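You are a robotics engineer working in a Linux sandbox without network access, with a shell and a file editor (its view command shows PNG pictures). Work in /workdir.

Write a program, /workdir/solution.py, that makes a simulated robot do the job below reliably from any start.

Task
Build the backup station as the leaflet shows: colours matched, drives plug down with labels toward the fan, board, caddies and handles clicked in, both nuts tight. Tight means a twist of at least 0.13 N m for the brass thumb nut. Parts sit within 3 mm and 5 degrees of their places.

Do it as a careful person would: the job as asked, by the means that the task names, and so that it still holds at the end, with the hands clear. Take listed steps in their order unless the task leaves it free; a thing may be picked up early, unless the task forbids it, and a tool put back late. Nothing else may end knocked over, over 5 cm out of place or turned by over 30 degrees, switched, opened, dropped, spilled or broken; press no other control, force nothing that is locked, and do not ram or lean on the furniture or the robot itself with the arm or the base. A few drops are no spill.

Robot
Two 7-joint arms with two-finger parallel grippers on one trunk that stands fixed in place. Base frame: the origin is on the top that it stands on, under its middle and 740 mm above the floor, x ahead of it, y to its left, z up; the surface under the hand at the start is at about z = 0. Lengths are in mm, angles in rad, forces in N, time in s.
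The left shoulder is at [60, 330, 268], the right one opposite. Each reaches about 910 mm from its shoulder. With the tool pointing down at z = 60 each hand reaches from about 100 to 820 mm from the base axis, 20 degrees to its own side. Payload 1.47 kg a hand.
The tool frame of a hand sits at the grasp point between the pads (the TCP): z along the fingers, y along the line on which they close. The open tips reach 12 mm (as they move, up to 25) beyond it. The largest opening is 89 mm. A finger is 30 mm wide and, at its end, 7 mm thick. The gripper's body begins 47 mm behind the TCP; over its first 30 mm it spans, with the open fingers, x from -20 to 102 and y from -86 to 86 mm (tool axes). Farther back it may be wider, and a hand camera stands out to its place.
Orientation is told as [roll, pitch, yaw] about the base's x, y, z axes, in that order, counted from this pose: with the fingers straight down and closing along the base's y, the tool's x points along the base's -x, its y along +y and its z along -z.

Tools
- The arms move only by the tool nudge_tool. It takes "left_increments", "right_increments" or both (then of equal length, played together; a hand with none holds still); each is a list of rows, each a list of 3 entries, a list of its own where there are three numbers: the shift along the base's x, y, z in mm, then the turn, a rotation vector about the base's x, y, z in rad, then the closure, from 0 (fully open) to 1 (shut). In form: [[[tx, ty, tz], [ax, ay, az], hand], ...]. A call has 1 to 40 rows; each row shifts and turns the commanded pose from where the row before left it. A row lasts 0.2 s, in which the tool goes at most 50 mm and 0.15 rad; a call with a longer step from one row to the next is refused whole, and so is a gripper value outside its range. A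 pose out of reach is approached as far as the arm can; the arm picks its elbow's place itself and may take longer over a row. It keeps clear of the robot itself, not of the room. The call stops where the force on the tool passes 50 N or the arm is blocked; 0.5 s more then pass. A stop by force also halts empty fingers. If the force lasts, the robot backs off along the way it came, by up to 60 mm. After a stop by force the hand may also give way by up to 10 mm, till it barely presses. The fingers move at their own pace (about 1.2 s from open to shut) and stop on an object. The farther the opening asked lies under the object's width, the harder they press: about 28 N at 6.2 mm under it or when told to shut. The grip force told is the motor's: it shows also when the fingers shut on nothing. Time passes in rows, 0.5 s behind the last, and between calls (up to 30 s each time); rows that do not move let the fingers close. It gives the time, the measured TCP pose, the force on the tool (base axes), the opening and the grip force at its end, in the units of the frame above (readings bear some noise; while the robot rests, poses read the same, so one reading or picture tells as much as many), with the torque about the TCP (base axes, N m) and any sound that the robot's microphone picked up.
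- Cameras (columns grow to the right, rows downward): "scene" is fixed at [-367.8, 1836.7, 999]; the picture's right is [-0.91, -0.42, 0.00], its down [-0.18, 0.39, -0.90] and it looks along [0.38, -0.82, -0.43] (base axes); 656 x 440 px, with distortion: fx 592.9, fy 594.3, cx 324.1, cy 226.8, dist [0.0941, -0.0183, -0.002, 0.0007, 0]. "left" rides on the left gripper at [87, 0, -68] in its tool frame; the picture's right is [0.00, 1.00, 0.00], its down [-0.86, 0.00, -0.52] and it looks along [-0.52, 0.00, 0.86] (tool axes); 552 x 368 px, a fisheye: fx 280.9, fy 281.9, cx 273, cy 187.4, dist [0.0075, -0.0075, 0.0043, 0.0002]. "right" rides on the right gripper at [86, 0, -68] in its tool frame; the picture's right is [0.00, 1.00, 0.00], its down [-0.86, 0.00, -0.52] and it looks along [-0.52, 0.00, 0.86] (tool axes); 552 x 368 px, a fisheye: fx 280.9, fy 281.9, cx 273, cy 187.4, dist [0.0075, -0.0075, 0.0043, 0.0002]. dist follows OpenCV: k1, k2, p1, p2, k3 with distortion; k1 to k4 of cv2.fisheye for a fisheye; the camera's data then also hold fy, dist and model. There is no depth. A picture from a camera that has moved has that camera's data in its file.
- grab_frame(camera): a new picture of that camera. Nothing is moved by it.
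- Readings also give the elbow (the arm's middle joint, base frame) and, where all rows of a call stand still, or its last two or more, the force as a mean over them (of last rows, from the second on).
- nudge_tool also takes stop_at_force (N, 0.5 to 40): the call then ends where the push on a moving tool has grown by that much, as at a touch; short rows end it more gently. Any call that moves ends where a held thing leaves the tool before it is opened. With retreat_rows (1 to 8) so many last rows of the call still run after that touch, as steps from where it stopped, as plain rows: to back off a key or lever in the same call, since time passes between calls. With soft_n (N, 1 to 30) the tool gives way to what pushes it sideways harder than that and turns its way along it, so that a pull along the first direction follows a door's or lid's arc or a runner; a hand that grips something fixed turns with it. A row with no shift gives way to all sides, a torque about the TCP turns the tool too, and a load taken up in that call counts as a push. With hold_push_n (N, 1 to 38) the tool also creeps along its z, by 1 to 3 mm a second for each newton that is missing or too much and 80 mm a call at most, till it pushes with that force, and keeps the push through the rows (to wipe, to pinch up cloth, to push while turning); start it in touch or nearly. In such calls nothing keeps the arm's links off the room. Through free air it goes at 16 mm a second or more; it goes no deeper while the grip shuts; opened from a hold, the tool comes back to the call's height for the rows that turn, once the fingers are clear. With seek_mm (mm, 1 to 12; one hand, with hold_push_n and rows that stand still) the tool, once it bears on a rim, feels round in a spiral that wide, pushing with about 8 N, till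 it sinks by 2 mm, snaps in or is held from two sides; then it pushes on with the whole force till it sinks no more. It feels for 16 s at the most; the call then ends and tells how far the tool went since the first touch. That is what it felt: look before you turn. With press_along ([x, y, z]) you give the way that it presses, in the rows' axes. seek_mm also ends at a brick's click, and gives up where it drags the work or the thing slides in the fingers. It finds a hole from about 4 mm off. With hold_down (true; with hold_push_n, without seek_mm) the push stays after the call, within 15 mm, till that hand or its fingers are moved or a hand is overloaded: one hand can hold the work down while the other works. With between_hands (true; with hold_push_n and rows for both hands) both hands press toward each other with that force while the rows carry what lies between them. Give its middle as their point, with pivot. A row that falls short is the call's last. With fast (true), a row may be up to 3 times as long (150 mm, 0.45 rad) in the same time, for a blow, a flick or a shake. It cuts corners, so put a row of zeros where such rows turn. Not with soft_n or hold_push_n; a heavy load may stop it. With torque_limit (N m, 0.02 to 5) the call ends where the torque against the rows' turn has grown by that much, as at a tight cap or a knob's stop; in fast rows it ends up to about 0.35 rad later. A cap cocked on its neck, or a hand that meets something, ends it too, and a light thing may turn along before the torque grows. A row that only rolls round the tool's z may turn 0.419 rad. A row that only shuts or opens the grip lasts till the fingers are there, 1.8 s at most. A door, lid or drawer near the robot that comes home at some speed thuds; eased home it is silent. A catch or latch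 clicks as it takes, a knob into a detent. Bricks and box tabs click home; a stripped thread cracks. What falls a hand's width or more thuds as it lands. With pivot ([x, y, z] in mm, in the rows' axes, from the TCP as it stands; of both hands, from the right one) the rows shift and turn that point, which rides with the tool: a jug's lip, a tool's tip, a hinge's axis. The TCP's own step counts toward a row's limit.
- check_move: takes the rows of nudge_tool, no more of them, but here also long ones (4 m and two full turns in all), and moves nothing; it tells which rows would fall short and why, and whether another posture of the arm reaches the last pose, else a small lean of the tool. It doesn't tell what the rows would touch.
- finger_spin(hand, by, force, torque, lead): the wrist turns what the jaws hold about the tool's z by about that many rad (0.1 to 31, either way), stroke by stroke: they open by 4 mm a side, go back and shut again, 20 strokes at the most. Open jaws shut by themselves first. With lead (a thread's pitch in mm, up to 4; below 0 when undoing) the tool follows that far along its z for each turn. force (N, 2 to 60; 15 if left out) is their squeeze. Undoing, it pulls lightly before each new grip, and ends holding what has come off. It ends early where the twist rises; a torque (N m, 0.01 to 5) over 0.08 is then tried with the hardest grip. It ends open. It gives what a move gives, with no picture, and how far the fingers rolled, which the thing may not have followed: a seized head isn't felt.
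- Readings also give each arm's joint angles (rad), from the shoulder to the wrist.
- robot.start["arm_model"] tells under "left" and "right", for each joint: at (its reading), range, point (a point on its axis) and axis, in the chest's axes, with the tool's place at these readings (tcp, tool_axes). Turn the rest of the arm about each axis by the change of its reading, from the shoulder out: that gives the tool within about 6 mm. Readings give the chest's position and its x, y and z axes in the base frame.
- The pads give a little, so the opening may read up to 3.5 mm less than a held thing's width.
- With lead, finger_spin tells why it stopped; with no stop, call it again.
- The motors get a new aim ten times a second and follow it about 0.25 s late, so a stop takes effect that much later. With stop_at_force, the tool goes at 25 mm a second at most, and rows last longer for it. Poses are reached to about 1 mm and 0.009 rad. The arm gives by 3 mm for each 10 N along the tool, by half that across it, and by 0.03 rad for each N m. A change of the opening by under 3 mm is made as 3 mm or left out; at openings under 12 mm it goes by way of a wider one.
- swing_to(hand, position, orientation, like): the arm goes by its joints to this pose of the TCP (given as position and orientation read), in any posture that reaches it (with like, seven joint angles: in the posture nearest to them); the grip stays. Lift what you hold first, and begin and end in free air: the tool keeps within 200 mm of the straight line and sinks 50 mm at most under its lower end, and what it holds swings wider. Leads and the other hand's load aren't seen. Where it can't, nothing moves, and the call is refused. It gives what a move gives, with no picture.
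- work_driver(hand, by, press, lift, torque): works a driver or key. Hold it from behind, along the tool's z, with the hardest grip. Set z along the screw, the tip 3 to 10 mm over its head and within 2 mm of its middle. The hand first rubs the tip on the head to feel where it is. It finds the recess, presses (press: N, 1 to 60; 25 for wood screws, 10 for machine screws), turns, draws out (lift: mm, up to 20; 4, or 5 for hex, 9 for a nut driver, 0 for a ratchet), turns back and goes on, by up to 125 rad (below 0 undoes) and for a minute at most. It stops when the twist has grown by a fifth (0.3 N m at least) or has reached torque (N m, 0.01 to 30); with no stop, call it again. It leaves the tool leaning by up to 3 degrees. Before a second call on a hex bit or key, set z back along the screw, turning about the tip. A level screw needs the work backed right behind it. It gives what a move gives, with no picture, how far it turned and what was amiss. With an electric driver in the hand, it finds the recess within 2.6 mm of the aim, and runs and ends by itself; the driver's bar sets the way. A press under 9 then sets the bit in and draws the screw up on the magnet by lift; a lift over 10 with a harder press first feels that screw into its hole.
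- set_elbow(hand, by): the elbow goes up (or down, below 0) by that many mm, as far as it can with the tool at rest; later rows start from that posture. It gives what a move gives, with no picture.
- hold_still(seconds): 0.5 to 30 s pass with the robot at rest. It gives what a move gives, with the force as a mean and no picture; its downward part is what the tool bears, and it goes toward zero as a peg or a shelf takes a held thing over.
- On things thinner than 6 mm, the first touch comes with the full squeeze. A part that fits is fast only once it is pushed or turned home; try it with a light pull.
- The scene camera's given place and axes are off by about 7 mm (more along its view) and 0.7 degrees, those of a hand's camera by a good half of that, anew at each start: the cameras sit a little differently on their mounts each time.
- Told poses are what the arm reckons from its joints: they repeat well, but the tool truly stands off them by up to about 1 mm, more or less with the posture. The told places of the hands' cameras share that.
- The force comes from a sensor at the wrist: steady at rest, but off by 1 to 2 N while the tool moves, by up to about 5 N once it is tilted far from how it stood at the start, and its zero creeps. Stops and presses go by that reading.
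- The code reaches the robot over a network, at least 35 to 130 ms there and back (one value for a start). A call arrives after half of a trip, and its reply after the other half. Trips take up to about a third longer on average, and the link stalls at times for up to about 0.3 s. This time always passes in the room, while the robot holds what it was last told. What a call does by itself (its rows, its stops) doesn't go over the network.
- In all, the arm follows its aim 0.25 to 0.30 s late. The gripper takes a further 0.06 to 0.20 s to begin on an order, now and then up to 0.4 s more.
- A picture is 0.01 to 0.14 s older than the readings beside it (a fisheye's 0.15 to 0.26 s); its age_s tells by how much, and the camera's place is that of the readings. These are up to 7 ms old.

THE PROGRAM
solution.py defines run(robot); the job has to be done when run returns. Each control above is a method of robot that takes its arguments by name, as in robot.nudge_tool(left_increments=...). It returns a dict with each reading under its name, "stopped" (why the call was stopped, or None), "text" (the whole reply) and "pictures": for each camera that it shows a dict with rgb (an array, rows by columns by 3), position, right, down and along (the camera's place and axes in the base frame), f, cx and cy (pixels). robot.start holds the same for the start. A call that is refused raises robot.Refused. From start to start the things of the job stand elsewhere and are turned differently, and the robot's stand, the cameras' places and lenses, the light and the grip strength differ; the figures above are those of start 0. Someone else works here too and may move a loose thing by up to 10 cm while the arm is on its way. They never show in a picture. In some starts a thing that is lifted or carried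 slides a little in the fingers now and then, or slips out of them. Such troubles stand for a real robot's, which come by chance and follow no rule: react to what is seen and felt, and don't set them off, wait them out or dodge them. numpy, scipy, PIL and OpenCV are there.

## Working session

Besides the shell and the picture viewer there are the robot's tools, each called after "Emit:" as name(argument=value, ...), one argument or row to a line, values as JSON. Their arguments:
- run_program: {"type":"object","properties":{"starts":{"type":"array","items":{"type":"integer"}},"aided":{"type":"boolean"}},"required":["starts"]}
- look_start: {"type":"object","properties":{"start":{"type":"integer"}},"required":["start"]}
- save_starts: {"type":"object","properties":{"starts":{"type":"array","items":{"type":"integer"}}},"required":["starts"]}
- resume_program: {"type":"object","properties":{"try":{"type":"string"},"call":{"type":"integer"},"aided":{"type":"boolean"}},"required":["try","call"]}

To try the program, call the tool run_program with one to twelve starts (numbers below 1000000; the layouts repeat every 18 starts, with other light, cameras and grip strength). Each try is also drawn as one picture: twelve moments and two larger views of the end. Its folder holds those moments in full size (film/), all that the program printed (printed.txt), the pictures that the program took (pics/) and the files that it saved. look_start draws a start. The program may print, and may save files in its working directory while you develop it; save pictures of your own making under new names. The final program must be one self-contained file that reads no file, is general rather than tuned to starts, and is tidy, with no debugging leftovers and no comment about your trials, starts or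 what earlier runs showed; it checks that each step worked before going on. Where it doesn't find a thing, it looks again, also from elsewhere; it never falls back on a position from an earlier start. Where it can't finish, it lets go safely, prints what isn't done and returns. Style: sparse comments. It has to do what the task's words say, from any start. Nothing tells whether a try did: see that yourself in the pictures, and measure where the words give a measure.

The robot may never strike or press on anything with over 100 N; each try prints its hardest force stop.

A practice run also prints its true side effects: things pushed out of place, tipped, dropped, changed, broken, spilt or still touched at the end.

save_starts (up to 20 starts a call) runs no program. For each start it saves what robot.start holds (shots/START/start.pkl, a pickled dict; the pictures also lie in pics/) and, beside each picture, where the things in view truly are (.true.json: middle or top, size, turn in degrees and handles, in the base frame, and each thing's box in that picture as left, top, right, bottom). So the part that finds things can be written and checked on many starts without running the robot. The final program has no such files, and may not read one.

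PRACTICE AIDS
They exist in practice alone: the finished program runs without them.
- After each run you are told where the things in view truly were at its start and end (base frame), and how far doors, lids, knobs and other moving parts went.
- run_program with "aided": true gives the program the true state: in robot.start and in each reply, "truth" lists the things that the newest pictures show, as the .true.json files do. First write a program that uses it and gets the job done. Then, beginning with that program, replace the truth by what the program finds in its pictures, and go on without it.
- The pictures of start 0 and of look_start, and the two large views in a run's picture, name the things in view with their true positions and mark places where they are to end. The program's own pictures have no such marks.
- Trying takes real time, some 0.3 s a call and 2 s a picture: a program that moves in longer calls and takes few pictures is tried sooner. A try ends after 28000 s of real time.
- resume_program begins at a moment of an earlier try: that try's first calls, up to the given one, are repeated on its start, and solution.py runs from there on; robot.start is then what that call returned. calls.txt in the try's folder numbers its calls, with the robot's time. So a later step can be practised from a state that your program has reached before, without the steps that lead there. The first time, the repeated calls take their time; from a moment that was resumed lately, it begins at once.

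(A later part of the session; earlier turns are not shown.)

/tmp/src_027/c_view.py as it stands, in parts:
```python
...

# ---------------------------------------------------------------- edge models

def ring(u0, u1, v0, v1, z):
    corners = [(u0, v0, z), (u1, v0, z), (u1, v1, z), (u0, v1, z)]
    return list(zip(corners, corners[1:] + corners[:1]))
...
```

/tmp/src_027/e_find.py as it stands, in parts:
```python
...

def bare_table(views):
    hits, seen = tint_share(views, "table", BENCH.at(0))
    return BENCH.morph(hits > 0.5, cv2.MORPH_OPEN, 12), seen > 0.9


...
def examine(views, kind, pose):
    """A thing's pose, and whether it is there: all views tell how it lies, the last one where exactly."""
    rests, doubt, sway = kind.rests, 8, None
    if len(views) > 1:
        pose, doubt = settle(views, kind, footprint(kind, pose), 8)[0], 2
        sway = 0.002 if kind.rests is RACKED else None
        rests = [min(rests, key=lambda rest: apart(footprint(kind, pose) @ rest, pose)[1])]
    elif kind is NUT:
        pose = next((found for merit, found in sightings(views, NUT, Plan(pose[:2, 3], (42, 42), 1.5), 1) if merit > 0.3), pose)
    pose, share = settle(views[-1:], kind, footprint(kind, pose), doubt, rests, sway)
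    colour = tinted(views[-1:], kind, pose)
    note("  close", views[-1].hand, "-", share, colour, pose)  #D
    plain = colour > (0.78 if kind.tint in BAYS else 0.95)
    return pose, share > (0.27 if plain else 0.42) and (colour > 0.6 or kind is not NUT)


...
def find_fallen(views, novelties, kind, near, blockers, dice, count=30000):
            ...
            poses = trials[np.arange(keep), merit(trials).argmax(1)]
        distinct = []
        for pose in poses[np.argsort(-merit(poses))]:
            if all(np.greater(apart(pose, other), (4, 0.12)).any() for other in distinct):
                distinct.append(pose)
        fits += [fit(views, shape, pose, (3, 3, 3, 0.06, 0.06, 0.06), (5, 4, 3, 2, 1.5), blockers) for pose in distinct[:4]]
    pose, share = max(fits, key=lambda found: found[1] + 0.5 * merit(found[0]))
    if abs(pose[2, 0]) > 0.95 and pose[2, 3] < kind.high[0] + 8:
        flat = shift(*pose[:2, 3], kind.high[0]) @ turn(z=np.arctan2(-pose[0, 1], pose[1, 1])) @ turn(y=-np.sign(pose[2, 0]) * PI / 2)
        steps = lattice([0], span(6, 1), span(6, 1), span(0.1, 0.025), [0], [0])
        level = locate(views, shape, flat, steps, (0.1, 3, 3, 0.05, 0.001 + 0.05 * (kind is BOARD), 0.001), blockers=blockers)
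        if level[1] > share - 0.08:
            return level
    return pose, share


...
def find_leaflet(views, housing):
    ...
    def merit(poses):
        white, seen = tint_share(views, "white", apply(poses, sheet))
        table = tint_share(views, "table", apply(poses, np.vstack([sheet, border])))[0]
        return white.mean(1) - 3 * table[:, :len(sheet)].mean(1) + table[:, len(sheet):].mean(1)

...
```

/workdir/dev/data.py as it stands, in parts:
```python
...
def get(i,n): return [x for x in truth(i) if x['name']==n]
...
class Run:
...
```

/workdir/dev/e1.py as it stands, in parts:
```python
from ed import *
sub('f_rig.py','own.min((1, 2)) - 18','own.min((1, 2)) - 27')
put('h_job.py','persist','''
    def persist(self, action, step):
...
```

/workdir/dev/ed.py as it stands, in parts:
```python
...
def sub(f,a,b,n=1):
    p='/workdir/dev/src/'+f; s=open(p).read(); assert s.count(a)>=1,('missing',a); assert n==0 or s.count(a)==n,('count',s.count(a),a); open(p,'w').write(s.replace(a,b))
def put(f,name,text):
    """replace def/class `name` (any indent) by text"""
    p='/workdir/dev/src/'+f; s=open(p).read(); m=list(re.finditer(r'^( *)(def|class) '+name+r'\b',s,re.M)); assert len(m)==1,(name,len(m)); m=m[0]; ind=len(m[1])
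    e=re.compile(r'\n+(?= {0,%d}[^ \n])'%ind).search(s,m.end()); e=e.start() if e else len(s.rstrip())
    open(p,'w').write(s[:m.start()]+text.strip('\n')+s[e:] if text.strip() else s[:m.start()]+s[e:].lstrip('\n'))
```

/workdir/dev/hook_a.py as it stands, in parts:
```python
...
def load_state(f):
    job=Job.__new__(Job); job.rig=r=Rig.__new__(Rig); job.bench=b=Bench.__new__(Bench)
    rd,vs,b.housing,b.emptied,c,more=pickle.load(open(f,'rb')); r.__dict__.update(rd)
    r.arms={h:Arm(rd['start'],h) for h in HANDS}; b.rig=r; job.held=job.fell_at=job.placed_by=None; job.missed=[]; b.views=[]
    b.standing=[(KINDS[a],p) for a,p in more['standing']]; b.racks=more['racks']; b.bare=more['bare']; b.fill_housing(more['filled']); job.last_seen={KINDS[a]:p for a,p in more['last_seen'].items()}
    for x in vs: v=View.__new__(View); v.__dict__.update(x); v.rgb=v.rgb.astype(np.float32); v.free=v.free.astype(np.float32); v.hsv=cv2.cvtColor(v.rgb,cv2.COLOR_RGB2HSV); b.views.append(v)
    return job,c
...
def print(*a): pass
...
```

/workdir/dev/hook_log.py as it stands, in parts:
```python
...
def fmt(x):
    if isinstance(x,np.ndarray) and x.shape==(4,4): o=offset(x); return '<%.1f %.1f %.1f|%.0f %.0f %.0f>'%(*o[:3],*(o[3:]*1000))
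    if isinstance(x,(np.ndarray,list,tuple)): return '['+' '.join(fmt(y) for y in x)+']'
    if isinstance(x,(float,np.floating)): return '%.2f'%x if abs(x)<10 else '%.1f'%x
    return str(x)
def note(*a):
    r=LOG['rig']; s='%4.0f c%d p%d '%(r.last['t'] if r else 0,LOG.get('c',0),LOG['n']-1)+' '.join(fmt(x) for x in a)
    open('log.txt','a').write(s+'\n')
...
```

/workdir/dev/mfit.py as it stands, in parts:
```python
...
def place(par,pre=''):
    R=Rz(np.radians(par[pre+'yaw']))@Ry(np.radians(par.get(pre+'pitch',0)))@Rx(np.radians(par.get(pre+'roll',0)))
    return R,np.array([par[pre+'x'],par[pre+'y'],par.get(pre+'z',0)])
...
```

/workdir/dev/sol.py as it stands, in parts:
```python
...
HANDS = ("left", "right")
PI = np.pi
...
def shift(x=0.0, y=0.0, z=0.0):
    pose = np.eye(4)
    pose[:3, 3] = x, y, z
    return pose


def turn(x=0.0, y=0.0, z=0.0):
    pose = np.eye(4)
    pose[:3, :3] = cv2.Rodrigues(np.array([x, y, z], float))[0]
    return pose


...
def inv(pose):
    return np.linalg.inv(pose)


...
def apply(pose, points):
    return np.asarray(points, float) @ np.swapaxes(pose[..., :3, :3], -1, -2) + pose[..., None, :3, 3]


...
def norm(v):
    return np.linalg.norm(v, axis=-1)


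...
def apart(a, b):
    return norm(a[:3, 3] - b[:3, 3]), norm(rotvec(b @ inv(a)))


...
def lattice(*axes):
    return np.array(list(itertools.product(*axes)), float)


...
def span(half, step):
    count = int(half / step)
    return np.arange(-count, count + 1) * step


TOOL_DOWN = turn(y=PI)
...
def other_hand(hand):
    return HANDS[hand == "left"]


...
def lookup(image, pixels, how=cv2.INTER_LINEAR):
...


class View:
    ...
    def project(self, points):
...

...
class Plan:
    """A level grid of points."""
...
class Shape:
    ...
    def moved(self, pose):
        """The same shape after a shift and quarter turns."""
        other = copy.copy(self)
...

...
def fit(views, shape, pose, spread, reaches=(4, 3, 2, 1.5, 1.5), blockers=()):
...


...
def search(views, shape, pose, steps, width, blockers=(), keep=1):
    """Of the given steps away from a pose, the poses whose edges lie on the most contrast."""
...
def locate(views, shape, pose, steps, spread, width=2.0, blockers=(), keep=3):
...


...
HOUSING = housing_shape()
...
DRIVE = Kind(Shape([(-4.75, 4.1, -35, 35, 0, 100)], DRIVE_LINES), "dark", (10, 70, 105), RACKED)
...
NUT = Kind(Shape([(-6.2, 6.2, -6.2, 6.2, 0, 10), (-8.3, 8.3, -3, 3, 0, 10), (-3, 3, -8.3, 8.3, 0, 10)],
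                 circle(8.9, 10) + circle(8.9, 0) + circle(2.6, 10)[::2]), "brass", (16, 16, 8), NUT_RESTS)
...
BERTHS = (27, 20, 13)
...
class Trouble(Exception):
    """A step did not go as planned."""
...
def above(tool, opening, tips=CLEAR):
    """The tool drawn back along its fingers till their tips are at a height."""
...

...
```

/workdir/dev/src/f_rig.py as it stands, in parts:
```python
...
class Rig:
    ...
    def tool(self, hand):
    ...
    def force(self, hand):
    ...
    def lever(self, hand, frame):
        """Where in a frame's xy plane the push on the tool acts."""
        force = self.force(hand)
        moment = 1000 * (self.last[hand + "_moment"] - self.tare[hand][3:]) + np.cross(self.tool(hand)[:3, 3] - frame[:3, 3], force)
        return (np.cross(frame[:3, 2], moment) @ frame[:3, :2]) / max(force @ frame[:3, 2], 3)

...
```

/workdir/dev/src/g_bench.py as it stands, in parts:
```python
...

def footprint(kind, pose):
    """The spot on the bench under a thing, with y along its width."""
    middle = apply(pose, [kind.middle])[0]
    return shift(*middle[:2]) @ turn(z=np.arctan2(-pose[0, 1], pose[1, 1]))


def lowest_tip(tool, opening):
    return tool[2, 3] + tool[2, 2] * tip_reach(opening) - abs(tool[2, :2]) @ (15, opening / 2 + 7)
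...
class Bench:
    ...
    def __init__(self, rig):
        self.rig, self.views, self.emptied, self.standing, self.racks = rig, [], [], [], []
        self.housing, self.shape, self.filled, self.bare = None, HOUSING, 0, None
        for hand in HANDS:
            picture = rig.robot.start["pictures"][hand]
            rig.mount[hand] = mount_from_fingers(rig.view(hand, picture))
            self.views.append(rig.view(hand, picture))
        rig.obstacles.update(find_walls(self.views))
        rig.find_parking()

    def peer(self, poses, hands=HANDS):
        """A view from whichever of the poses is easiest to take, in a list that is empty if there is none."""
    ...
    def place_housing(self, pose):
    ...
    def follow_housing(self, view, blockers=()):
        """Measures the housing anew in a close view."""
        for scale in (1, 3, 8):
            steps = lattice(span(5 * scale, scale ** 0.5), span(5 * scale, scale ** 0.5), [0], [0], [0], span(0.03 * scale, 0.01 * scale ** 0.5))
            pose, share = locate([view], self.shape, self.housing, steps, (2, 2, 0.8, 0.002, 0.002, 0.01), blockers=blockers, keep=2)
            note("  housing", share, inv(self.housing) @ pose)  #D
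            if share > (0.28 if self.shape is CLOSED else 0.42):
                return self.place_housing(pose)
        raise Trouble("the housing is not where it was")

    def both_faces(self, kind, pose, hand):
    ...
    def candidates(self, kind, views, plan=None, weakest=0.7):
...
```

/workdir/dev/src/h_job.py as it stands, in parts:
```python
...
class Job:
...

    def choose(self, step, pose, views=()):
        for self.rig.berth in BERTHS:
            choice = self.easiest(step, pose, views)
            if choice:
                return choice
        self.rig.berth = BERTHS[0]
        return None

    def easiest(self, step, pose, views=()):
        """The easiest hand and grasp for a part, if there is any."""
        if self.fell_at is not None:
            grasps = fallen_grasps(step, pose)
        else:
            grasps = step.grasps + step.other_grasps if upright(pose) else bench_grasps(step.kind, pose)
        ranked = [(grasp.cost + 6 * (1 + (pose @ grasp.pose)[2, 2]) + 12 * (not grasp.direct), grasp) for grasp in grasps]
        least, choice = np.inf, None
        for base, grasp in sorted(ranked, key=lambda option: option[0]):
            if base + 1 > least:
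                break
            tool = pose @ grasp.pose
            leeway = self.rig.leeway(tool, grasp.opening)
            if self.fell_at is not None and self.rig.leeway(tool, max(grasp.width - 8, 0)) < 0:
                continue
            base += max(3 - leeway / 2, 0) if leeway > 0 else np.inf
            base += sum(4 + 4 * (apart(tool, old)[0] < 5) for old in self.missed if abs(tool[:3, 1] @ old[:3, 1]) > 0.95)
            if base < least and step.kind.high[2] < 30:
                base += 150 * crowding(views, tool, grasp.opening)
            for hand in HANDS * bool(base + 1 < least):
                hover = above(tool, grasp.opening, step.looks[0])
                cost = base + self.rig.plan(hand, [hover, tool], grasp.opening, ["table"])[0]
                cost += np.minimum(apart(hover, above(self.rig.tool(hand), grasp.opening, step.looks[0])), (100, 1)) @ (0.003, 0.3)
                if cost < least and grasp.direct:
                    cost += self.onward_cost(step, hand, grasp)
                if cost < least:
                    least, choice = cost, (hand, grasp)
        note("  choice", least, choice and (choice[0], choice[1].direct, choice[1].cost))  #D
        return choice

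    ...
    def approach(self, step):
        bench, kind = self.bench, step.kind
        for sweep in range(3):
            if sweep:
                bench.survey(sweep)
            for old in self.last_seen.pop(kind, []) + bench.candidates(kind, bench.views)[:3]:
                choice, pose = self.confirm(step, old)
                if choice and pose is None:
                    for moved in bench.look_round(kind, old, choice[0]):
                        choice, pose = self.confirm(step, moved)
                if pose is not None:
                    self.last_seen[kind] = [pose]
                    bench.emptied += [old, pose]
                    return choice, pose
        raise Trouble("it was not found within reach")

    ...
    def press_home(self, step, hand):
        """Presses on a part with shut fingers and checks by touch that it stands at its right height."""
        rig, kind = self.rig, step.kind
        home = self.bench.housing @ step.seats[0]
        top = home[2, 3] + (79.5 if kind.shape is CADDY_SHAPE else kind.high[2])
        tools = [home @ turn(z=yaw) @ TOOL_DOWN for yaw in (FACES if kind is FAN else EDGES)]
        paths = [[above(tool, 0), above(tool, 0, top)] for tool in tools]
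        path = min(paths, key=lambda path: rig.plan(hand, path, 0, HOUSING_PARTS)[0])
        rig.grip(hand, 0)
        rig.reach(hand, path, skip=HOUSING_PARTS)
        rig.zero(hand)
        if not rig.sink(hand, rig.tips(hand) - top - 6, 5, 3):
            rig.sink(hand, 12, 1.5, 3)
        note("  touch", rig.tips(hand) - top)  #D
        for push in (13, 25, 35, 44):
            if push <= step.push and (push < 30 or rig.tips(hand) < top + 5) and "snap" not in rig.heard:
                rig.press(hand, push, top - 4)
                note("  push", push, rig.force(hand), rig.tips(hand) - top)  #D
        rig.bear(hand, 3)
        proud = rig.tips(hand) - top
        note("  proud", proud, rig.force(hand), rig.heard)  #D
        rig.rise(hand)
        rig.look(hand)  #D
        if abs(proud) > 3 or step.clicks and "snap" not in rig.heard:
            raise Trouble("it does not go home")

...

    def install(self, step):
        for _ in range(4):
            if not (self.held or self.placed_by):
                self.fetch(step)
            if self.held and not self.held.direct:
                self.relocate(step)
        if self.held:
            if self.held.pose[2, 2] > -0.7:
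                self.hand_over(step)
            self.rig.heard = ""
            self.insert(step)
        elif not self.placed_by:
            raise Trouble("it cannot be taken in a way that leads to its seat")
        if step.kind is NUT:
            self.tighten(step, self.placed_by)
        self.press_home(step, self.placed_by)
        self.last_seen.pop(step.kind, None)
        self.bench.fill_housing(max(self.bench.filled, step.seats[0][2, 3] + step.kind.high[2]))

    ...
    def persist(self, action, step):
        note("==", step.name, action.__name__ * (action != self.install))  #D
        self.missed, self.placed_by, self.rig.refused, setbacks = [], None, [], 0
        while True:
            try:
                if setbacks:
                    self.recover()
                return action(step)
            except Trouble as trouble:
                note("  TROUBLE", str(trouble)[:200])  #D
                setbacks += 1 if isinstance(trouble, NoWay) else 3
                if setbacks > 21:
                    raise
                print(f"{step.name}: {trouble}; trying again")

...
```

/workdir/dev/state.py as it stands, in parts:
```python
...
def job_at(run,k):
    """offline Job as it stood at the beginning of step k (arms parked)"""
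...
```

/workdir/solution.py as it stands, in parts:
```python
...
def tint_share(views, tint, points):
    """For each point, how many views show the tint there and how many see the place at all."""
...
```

```bash
cd /workdir/dev; cat > t2.py <<'E'
import glob,re,sys,collections,numpy as np
P=collections.defaultdict(list)
for d in sorted(glob.glob('../runs/02[567]*')):
    last=None
    for l in open(d+'/log.txt'):
        if ' == ' in l: s=l.split('== ')[1].strip()
        m=re.search(r' close \w+ - (\S+) (\S+)',l)
        if m: last=(float(m[1]),float(m[2]))
        if ' taken ' in l and last: P[s].append(last); last=None
for k,v in P.items(): v=np.array(v); print('%-28s'%k,len(v),np.sort(v[:,0])[:3],np.sort(v[:,1])[:3],np.median(v,0).round(2))
E
./py t2.py
```

```text
board                        36 [0.45 0.5  0.53] [0.62 0.62 0.62] [0.62 0.64]
dust filter                  36 [0.89 0.92 0.93] [0.83 0.85 0.85] [0.97 0.88]
fan                          36 [0.54 0.56 0.6 ] [0.98 0.98 0.98] [0.7  0.99]
blue caddy                   36 [0.69 0.69 0.69] [0.79 0.81 0.81] [0.74 0.86]
green caddy                  36 [0.6  0.61 0.61] [0.77 0.78 0.78] [0.71 0.82]
yellow caddy                 36 [0.49 0.51 0.54] [0.66 0.67 0.67] [0.62 0.76]
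red caddy                    36 [0.57 0.62 0.63] [0.77 0.78 0.78] [0.67 0.86]
drive in the blue caddy      36 [0.53 0.54 0.58] [0.55 0.65 0.68] [0.77 0.8 ]
drive in the green caddy     35 [0.54 0.56 0.57] [0.34 0.34 0.36] [0.78 0.66]
drive in the yellow caddy    35 [0.62 0.67 0.69] [0.24 0.26 0.31] [0.78 0.5 ]
drive in the red caddy       35 [0.61 0.65 0.66] [0.12 0.16 0.17] [0.87 0.42]
blue handle                  39 [0.46 0.49 0.53] [0.89 0.95 0.96] [0.66 0.99]
green handle                 38 [0.4  0.41 0.42] [0.82 0.85 0.89] [0.62 0.96]
yellow handle                39 [0.68 0.69 0.69] [0.86 0.89 0.92] [0.81 0.99]
red handle                   43 [0.66 0.69 0.7 ] [0.76 0.76 0.77] [0.81 1.  ]
lid                          34 [0.46 0.48 0.49] [0.82 0.85 0.86] [0.72 0.9 ]
nut at the board end         41 [0.79 0.79 0.81] [0.78 0.79 0.79] [0.91 0.85]
nut at the fan end           47 [0.61 0.74 0.8 ] [0.61 0.63 0.73] [0.9  0.85]
nut at the fan end set_aside 3 [0.78 0.78 0.9 ] [0.8  0.88 0.94] [0.78 0.88]
```

```bash
cd /workdir/dev; cat > e.py <<'E'
from ed import *
sub('e_find.py',"and (colour > 0.6 or kind is not NUT)","and colour >= {NUT: 0.6, DRIVE: 0}.get(kind, 0.35)")
put('g_bench.py','look_round','''
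    def overview(self, pose, hands):
        spot = shift(*pose[:2, 3], 330)
        return self.peer([spot @ turn(z=yaw) @ turn(y=0.3) @ TOOL_DOWN for yaw in span(PI, PI / 4)], hands)

    def look_round(self, kind, pose, hand):
        """Where a fresh view from high above shows a thing that is not at its old place."""
        views = self.overview(pose, [hand])
        return self.candidates(kind, views, Plan(pose[:2, 3], (200, 200), 2.5))[:1] if views else []
''')
sub('g_bench.py','''        raise Trouble("the housing is not where it was")
''','''        self.astray = True
        raise Trouble("the housing is not where it was")

    def seek_housing(self, hands):
        """Looks from high above whether the housing has been moved."""
        views, spread = self.overview(self.housing, hands), (3, 3, 0.5, 0.002, 0.002, 0.03)
        steps = lattice(span(110, 4), span(110, 4), [0], [0], [0], span(0.21, 0.05))
        pose, share = locate(views, self.shape, self.housing, steps, spread, 2.5, keep=12)
        note("  sought", share, fit(views, self.shape, self.housing, spread)[1], inv(self.housing) @ pose)  #D
        if share > fit(views, self.shape, self.housing, spread)[1] + 0.12:
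            self.place_housing(pose)
        self.astray = False
''')
sub('g_bench.py',"self.housing, self.shape, self.filled, self.bare = None, HOUSING, 0, None","self.housing, self.shape, self.filled, self.astray, self.bare = None, HOUSING, 0, False, None")
sub('h_job.py','''        if abs(proud) > 3 or step.clicks and "snap" not in rig.heard:
''','''        if abs(proud) > 3 + step.clicks or step.clicks and "snap" not in rig.heard:
            self.bench.astray = True
''')
sub('h_job.py','''    def install(self, step):
''','''    def install(self, step):
        if self.bench.astray:
            self.bench.seek_housing([other_hand(self.held.hand)] if self.held else HANDS)
''')
put('h_job.py','choose','''
    def choose(self, step, pose, views=()):
        """The easiest grasp that gives the arm's own base as wide a berth as can be had."""
        for berth in BERTHS:
            self.rig.berth = berth
            choice = self.easiest(step, pose, views)
            if choice:
                return choice
        self.rig.berth = BERTHS[0]
        return None
''')
E
./py e.py; sed -i 's/b.rig=r; job.held=job.fell_at/b.rig=r; b.astray=False; job.held=job.fell_at/' hook_a.py; ./mk hook_log.py hook_a.py; cat > t2.py <<'E'
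from state import *
import time
rng=np.random.default_rng(1); out=[]
for d in sorted(glob.glob('../runs/02[67]*')):
    run=d[8:]; R=None; steps=[]
    for l in open(d+'/log.txt'):
        if ' == ' in l and 'set_aside' not in l: steps.append(int(re.search(r' p(-?\d+) ',l)[1]))
    R=Run(run); seen=set()
    for i,(hh,p,T,M,o,x) in enumerate(R.raw):
        k=np.searchsorted(steps,i)-1
        if k>=0 and T[2,3]>320 and norm(T[:2,3]-x[0][:2,3])<230 and T[2,2]<-.9 and (k>15) not in seen and not x[1]:
            v=R[i]
            if lookup(v.free,v.project(apply(x[0],HOUSING.points))).mean()<0.85: continue
            seen.add(k>15); job=job_at(run,k); b=job.bench; b.overview=lambda *a:[v]; print(run,k,i)
            for dd in (0,1,1):
                b.place_housing(x[0]@shift(*rng.uniform(-75,75,2)*dd)); t=time.time(); b.seek_housing(0); print('      ->',fmt(inv(x[0])@b.housing),'%.1f'%(time.time()-t))
            out.append(1)
    if len(out)>5: break
E
./py t2.py
```

```text
026_start127 17 135
  sought 0.76 0.75 <0.7 2.2 0.3|0 -0 -4>
      -> <0.0 0.0 0.0|0 0 0> 0.7
  sought 0.76 0.29 <54.1 -65.1 0.3|0 -0 -4>
      -> <0.7 2.2 0.0|0 0 -4> 0.6
  sought 0.76 0.21 <29.0 13.7 0.2|0 -0 -4>
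      -> <0.7 2.2 0.0|0 0 -4> 0.6
026_start129 10 77
  sought 0.77 0.77 <-1.2 1.4 0.7|0 -1 1>
      -> <0.0 0.0 0.0|0 0 0> 1.0
  sought 0.76 0.22 <-8.6 72.2 0.6|0 -1 1>
      -> <-1.1 1.4 0.0|0 0 1> 0.8
  sought 0.76 0.42 <-39.2 -4.3 0.6|0 -1 1>
      -> <-1.2 1.4 0.0|0 0 1> 0.7
026_start135 17 141
  sought 0.42 0.42 <1.0 0.2 0.2|-1 1 -5>
      -> <0.0 0.0 0.0|0 0 0> 1.0
  sought 0.43 0.12 <30.6 7.2 0.2|-1 1 -5>
      -> <1.1 0.2 0.0|0 0 -5> 0.8
  sought 0.43 0.08 <55.9 14.8 0.2|-1 1 -5>
      -> <1.1 0.2 0.0|0 0 -5> 0.8
026_start139 17 150
  sought 0.55 0.40 <9.3 -0.1 0.3|-0 -1 -10>
      -> <9.3 -0.1 0.0|0 0 -10> 0.8
  sought 0.56 0.17 <-28.3 32.9 0.3|-0 -1 -10>
      -> <9.3 -0.1 0.0|0 0 -10> 0.8
  sought 0.56 0.17 <13.8 -72.3 -0.1|-0 0 -10>
      -> <11.6 -0.2 0.0|0 0 -10> 0.6
027_start171 12 90
  sought 0.81 0.81 <1.2 -0.4 0.0|0 -0 1>
      -> <0.0 0.0 0.0|0 0 -0> 1.0
  sought 0.81 0.13 <-5.0 33.1 0.0|0 -0 1>
      -> <1.2 -0.4 0.0|0 0 1> 0.7
  sought 0.81 0.12 <52.1 -70.9 0.0|-0 -0 1>
      -> <1.2 -0.4 0.0|0 0 1> 0.6
027_start173 10 75
  sought 0.78 0.78 <-2.2 1.2 0.4|-1 0 -3>
      -> <0.0 0.0 0.0|0 0 0> 0.8
  sought 0.78 0.40 <-20.8 -40.3 0.4|-1 0 -3>
      -> <-2.3 1.2 0.0|0 0 -3> 0.7
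  sought 0.78 0.19 <-19.2 -61.4 0.4|-1 0 -3>
      -> <-2.2 1.2 0.0|0 0 -3> 1.0
```

```bash
cd /workdir/dev; cat > e.py <<'E'
from ed import *
sub('h_job.py','''    except Trouble as trouble:
        print(f"Stopped because''','''    except Exception as trouble:
        print(f"Stopped because''')
sub('c_view.py','''> 0

# ---------------------------------------------------------------- edge models''','''> 0


# ---------------------------------------------------------------- edge models''')
E
./py e.py; ./mk final; cat > lint.py <<'E'
import ast,re,collections
s=open('../solution.py').read(); t=ast.parse(s)
words=collections.Counter(re.findall(r'\w+',s))
for n in ast.walk(t):
    if isinstance(n,(ast.FunctionDef,ast.ClassDef)) and words[n.name]<2 and n.name!='run': print('unused def',n.name)
    if isinstance(n,ast.FunctionDef):
        st={x.id for x in ast.walk(n) if isinstance(x,ast.Name) and isinstance(x.ctx,ast.Store)}|{a.arg for a in n.args.args}
        ld={x.id for x in ast.walk(n) if isinstance(x,ast.Name) and isinstance(x.ctx,ast.Load)}
        if st-ld-{'_','self'}: print(n.name,st-ld-{'_','self'})
ld={x.id for x in ast.walk(t) if isinstance(x,ast.Name) and isinstance(x.ctx,ast.Load)}
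st={x.id for x in ast.walk(t) if isinstance(x,ast.Name) and isinstance(x.ctx,ast.Store)}|{a.arg for a in ast.walk(t) if isinstance(a,ast.arg)}|{n.name for n in ast.walk(t) if isinstance(n,(ast.FunctionDef,ast.ClassDef,ast.ExceptHandler))}
import builtins
print('undefined',ld-st-set(dir(builtins)))
print('unused globals',[x.id for n in t.body if isinstance(n,ast.Assign) for x in ast.walk(n) if isinstance(x,ast.Name) and isinstance(x.ctx,ast.Store) and x.id not in ld])
al={x.attr for x in ast.walk(t) if isinstance(x,ast.Attribute) and isinstance(x.ctx,ast.Load)}
print('unused attrs',{x.attr for x in ast.walk(t) if isinstance(x,ast.Attribute) and isinstance(x.ctx,ast.Store)}-al)
for i,l in enumerate(s.split('\n')):
    if len(l)>130: print('long',i+1,len(l))
print([l.strip() for l in s.split('\n') if '#' in l and '-----' not in l]); print(len(s.split('\n')))
E
./py lint.py
```

```text
find_leaflet {'seen'}
merit {'seen'}
undefined {'copy', 'cv2', 'np', 'Rotation', 'contextlib', 'itertools'}
unused globals []
unused attrs set()
long 785 134
long 936 132
long 1334 145
long 1335 133
long 1463 131
long 1484 134
long 1485 135
long 1574 131
["# joints passed, centre in that joint's frame, radius", "# hue, saturation and value ranges once a picture is balanced on the table's colour", "# how far a hand stays from its own arm's base: as a rule, and where it cannot otherwise reach a part", '# The pads centre and square the part; only its place between them stays as it was.', '# The hand changes its lean so much that a nut taken on its side drops flat.', '# A foot that is far off has swung there about the pads.']
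1981
```

```bash
cd /workdir/dev; cat > e.py <<'E'
from ed import *
sub('e_find.py','white, seen = tint_share(views, "white", apply(poses, sheet))','white = tint_share(views, "white", apply(poses, sheet))[0]')
sub('e_find.py','''        flat = shift(*pose[:2, 3], kind.high[0]) @ turn(z=np.arctan2(-pose[0, 1], pose[1, 1])) @ turn(y=-np.sign(pose[2, 0]) * PI / 2)
''','''        flat = footprint(kind, pose @ shift(*-kind.middle)) @ shift(z=kind.high[0]) @ turn(y=-np.sign(pose[2, 0]) * PI / 2)
''')
sub('g_bench.py','''            steps = lattice(span(5 * scale, scale ** 0.5), span(5 * scale, scale ** 0.5), [0], [0], [0], span(0.03 * scale, 0.01 * scale ** 0.5))
            pose, share = locate([view], self.shape, self.housing, steps, (2, 2, 0.8, 0.002, 0.002, 0.01), blockers=blockers, keep=2)
''','''            shifts, yaws = span(5 * scale, scale ** 0.5), span(0.03 * scale, 0.01 * scale ** 0.5)
            pose, share = locate([view], self.shape, self.housing, lattice(shifts, shifts, [0], [0], [0], yaws),
                                 (2, 2, 0.8, 0.002, 0.002, 0.01), blockers=blockers, keep=2)
''')
fp='''def footprint(kind, pose):
    """The spot on the bench under a thing, with y along its width."""
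    middle = apply(pose, [kind.middle])[0]
    return shift(*middle[:2]) @ turn(z=np.arctan2(-pose[0, 1], pose[1, 1]))


'''
sub('g_bench.py',fp,'')
sub('e_find.py','def bare_table(',fp+'def bare_table(')
E
./py e.py; ./mk final; ./py lint.py | grep long | while read a n c; do sed -n ${n}p ../solution.py; done
```

```text
        moment = 1000 * (self.last[hand + "_moment"] - self.tare[hand][3:]) + np.cross(self.tool(hand)[:3, 3] - frame[:3, 3], force)
        return [Grasp(yaw, 1, 17.5, -4 * np.sign(lean) or -8, frame, lean, False, spare=11) for yaw, lean in lattice(EDGES, LEANS)]
            grasps += [Grasp(yaw, -deep, wide, 0, place @ turn(y=side), lean, back > 30, cost + 4 / deep) for deep in (9, 5, 3, 2, 1)]
            grasps += [Grasp(yaw + PI / 2, wide / 2 - 17, thick, 0, place @ turn(x=side), lean, back > 30, cost + 9 * (kind is DRIVE))]
                cost += np.minimum(apart(hover, above(self.rig.tool(hand), grasp.opening, step.looks[0])), (100, 1)) @ (0.003, 0.3)
```

```bash
cd /workdir/dev; cat > e.py <<'E'
from ed import *
sub('f_rig.py','''        force = self.force(hand)
        moment = 1000 * (self.last[hand + "_moment"] - self.tare[hand][3:]) + np.cross(self.tool(hand)[:3, 3] - frame[:3, 3], force)
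''','''        force, arm = self.force(hand), self.tool(hand)[:3, 3] - frame[:3, 3]
        moment = 1000 * (self.last[hand + "_moment"] - self.tare[hand][3:]) + np.cross(arm, force)
''')
sub('h_job.py',"frame, lean, False, spare=11) for yaw","frame, lean, False, spare=11)\n                for yaw")
sub('h_job.py',"cost + 4 / deep) for deep","cost + 4 / deep)\n                       for deep")
sub('h_job.py',"lean, back > 30, cost + 9 * (kind is DRIVE))]","lean, back > 30,\n                             cost + 9 * (kind is DRIVE))]")
sub('h_job.py','''                hover = above(tool, grasp.opening, step.looks[0])
''','''                hover, present = (above(place, grasp.opening, step.looks[0]) for place in (tool, self.rig.tool(hand)))
''')
sub('h_job.py',"apart(hover, above(self.rig.tool(hand), grasp.opening, step.looks[0]))","apart(hover, present)")
E
./py e.py; ./mk final; ./py lint.py; ./py t1.py | grep -v '^ \['; rm -rf /tmp/src_028; cp -r src /tmp/src_028
```

```text
undefined {'itertools', 'copy', 'contextlib', 'Rotation', 'cv2', 'np'}
unused globals []
unused attrs set()
["# joints passed, centre in that joint's frame, radius", "# hue, saturation and value ranges once a picture is balanced on the table's colour", "# how far a hand stays from its own arm's base: as a rule, and where it cannot otherwise reach a part", '# The pads centre and square the part; only its place between them stays as it was.', '# The hand changes its lean so much that a nut taken on its side drops flat.', '# A foot that is far off has swung there about the pads.']
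1985
<169.0 -81.0 0.0|0 0 0>
0.64516246 <151.5 -93.5 4.1|1939 500 -1938> [[ -0.    -0.48  -0.88 195.23]
  choice 11.3 [left True 9.33]
<140.1 -99.8 19.9|1 -0 -2636>
<355.0 348.0 0.0|0 0 0>
0.5020304 <379.6 322.1 3.9|282 1552 -282> [[  0.    -0.35   0.94 332.81]
  choice 10.7 [left True 9.33]
<391.8 317.6 19.7|-0 -0 -359>
```

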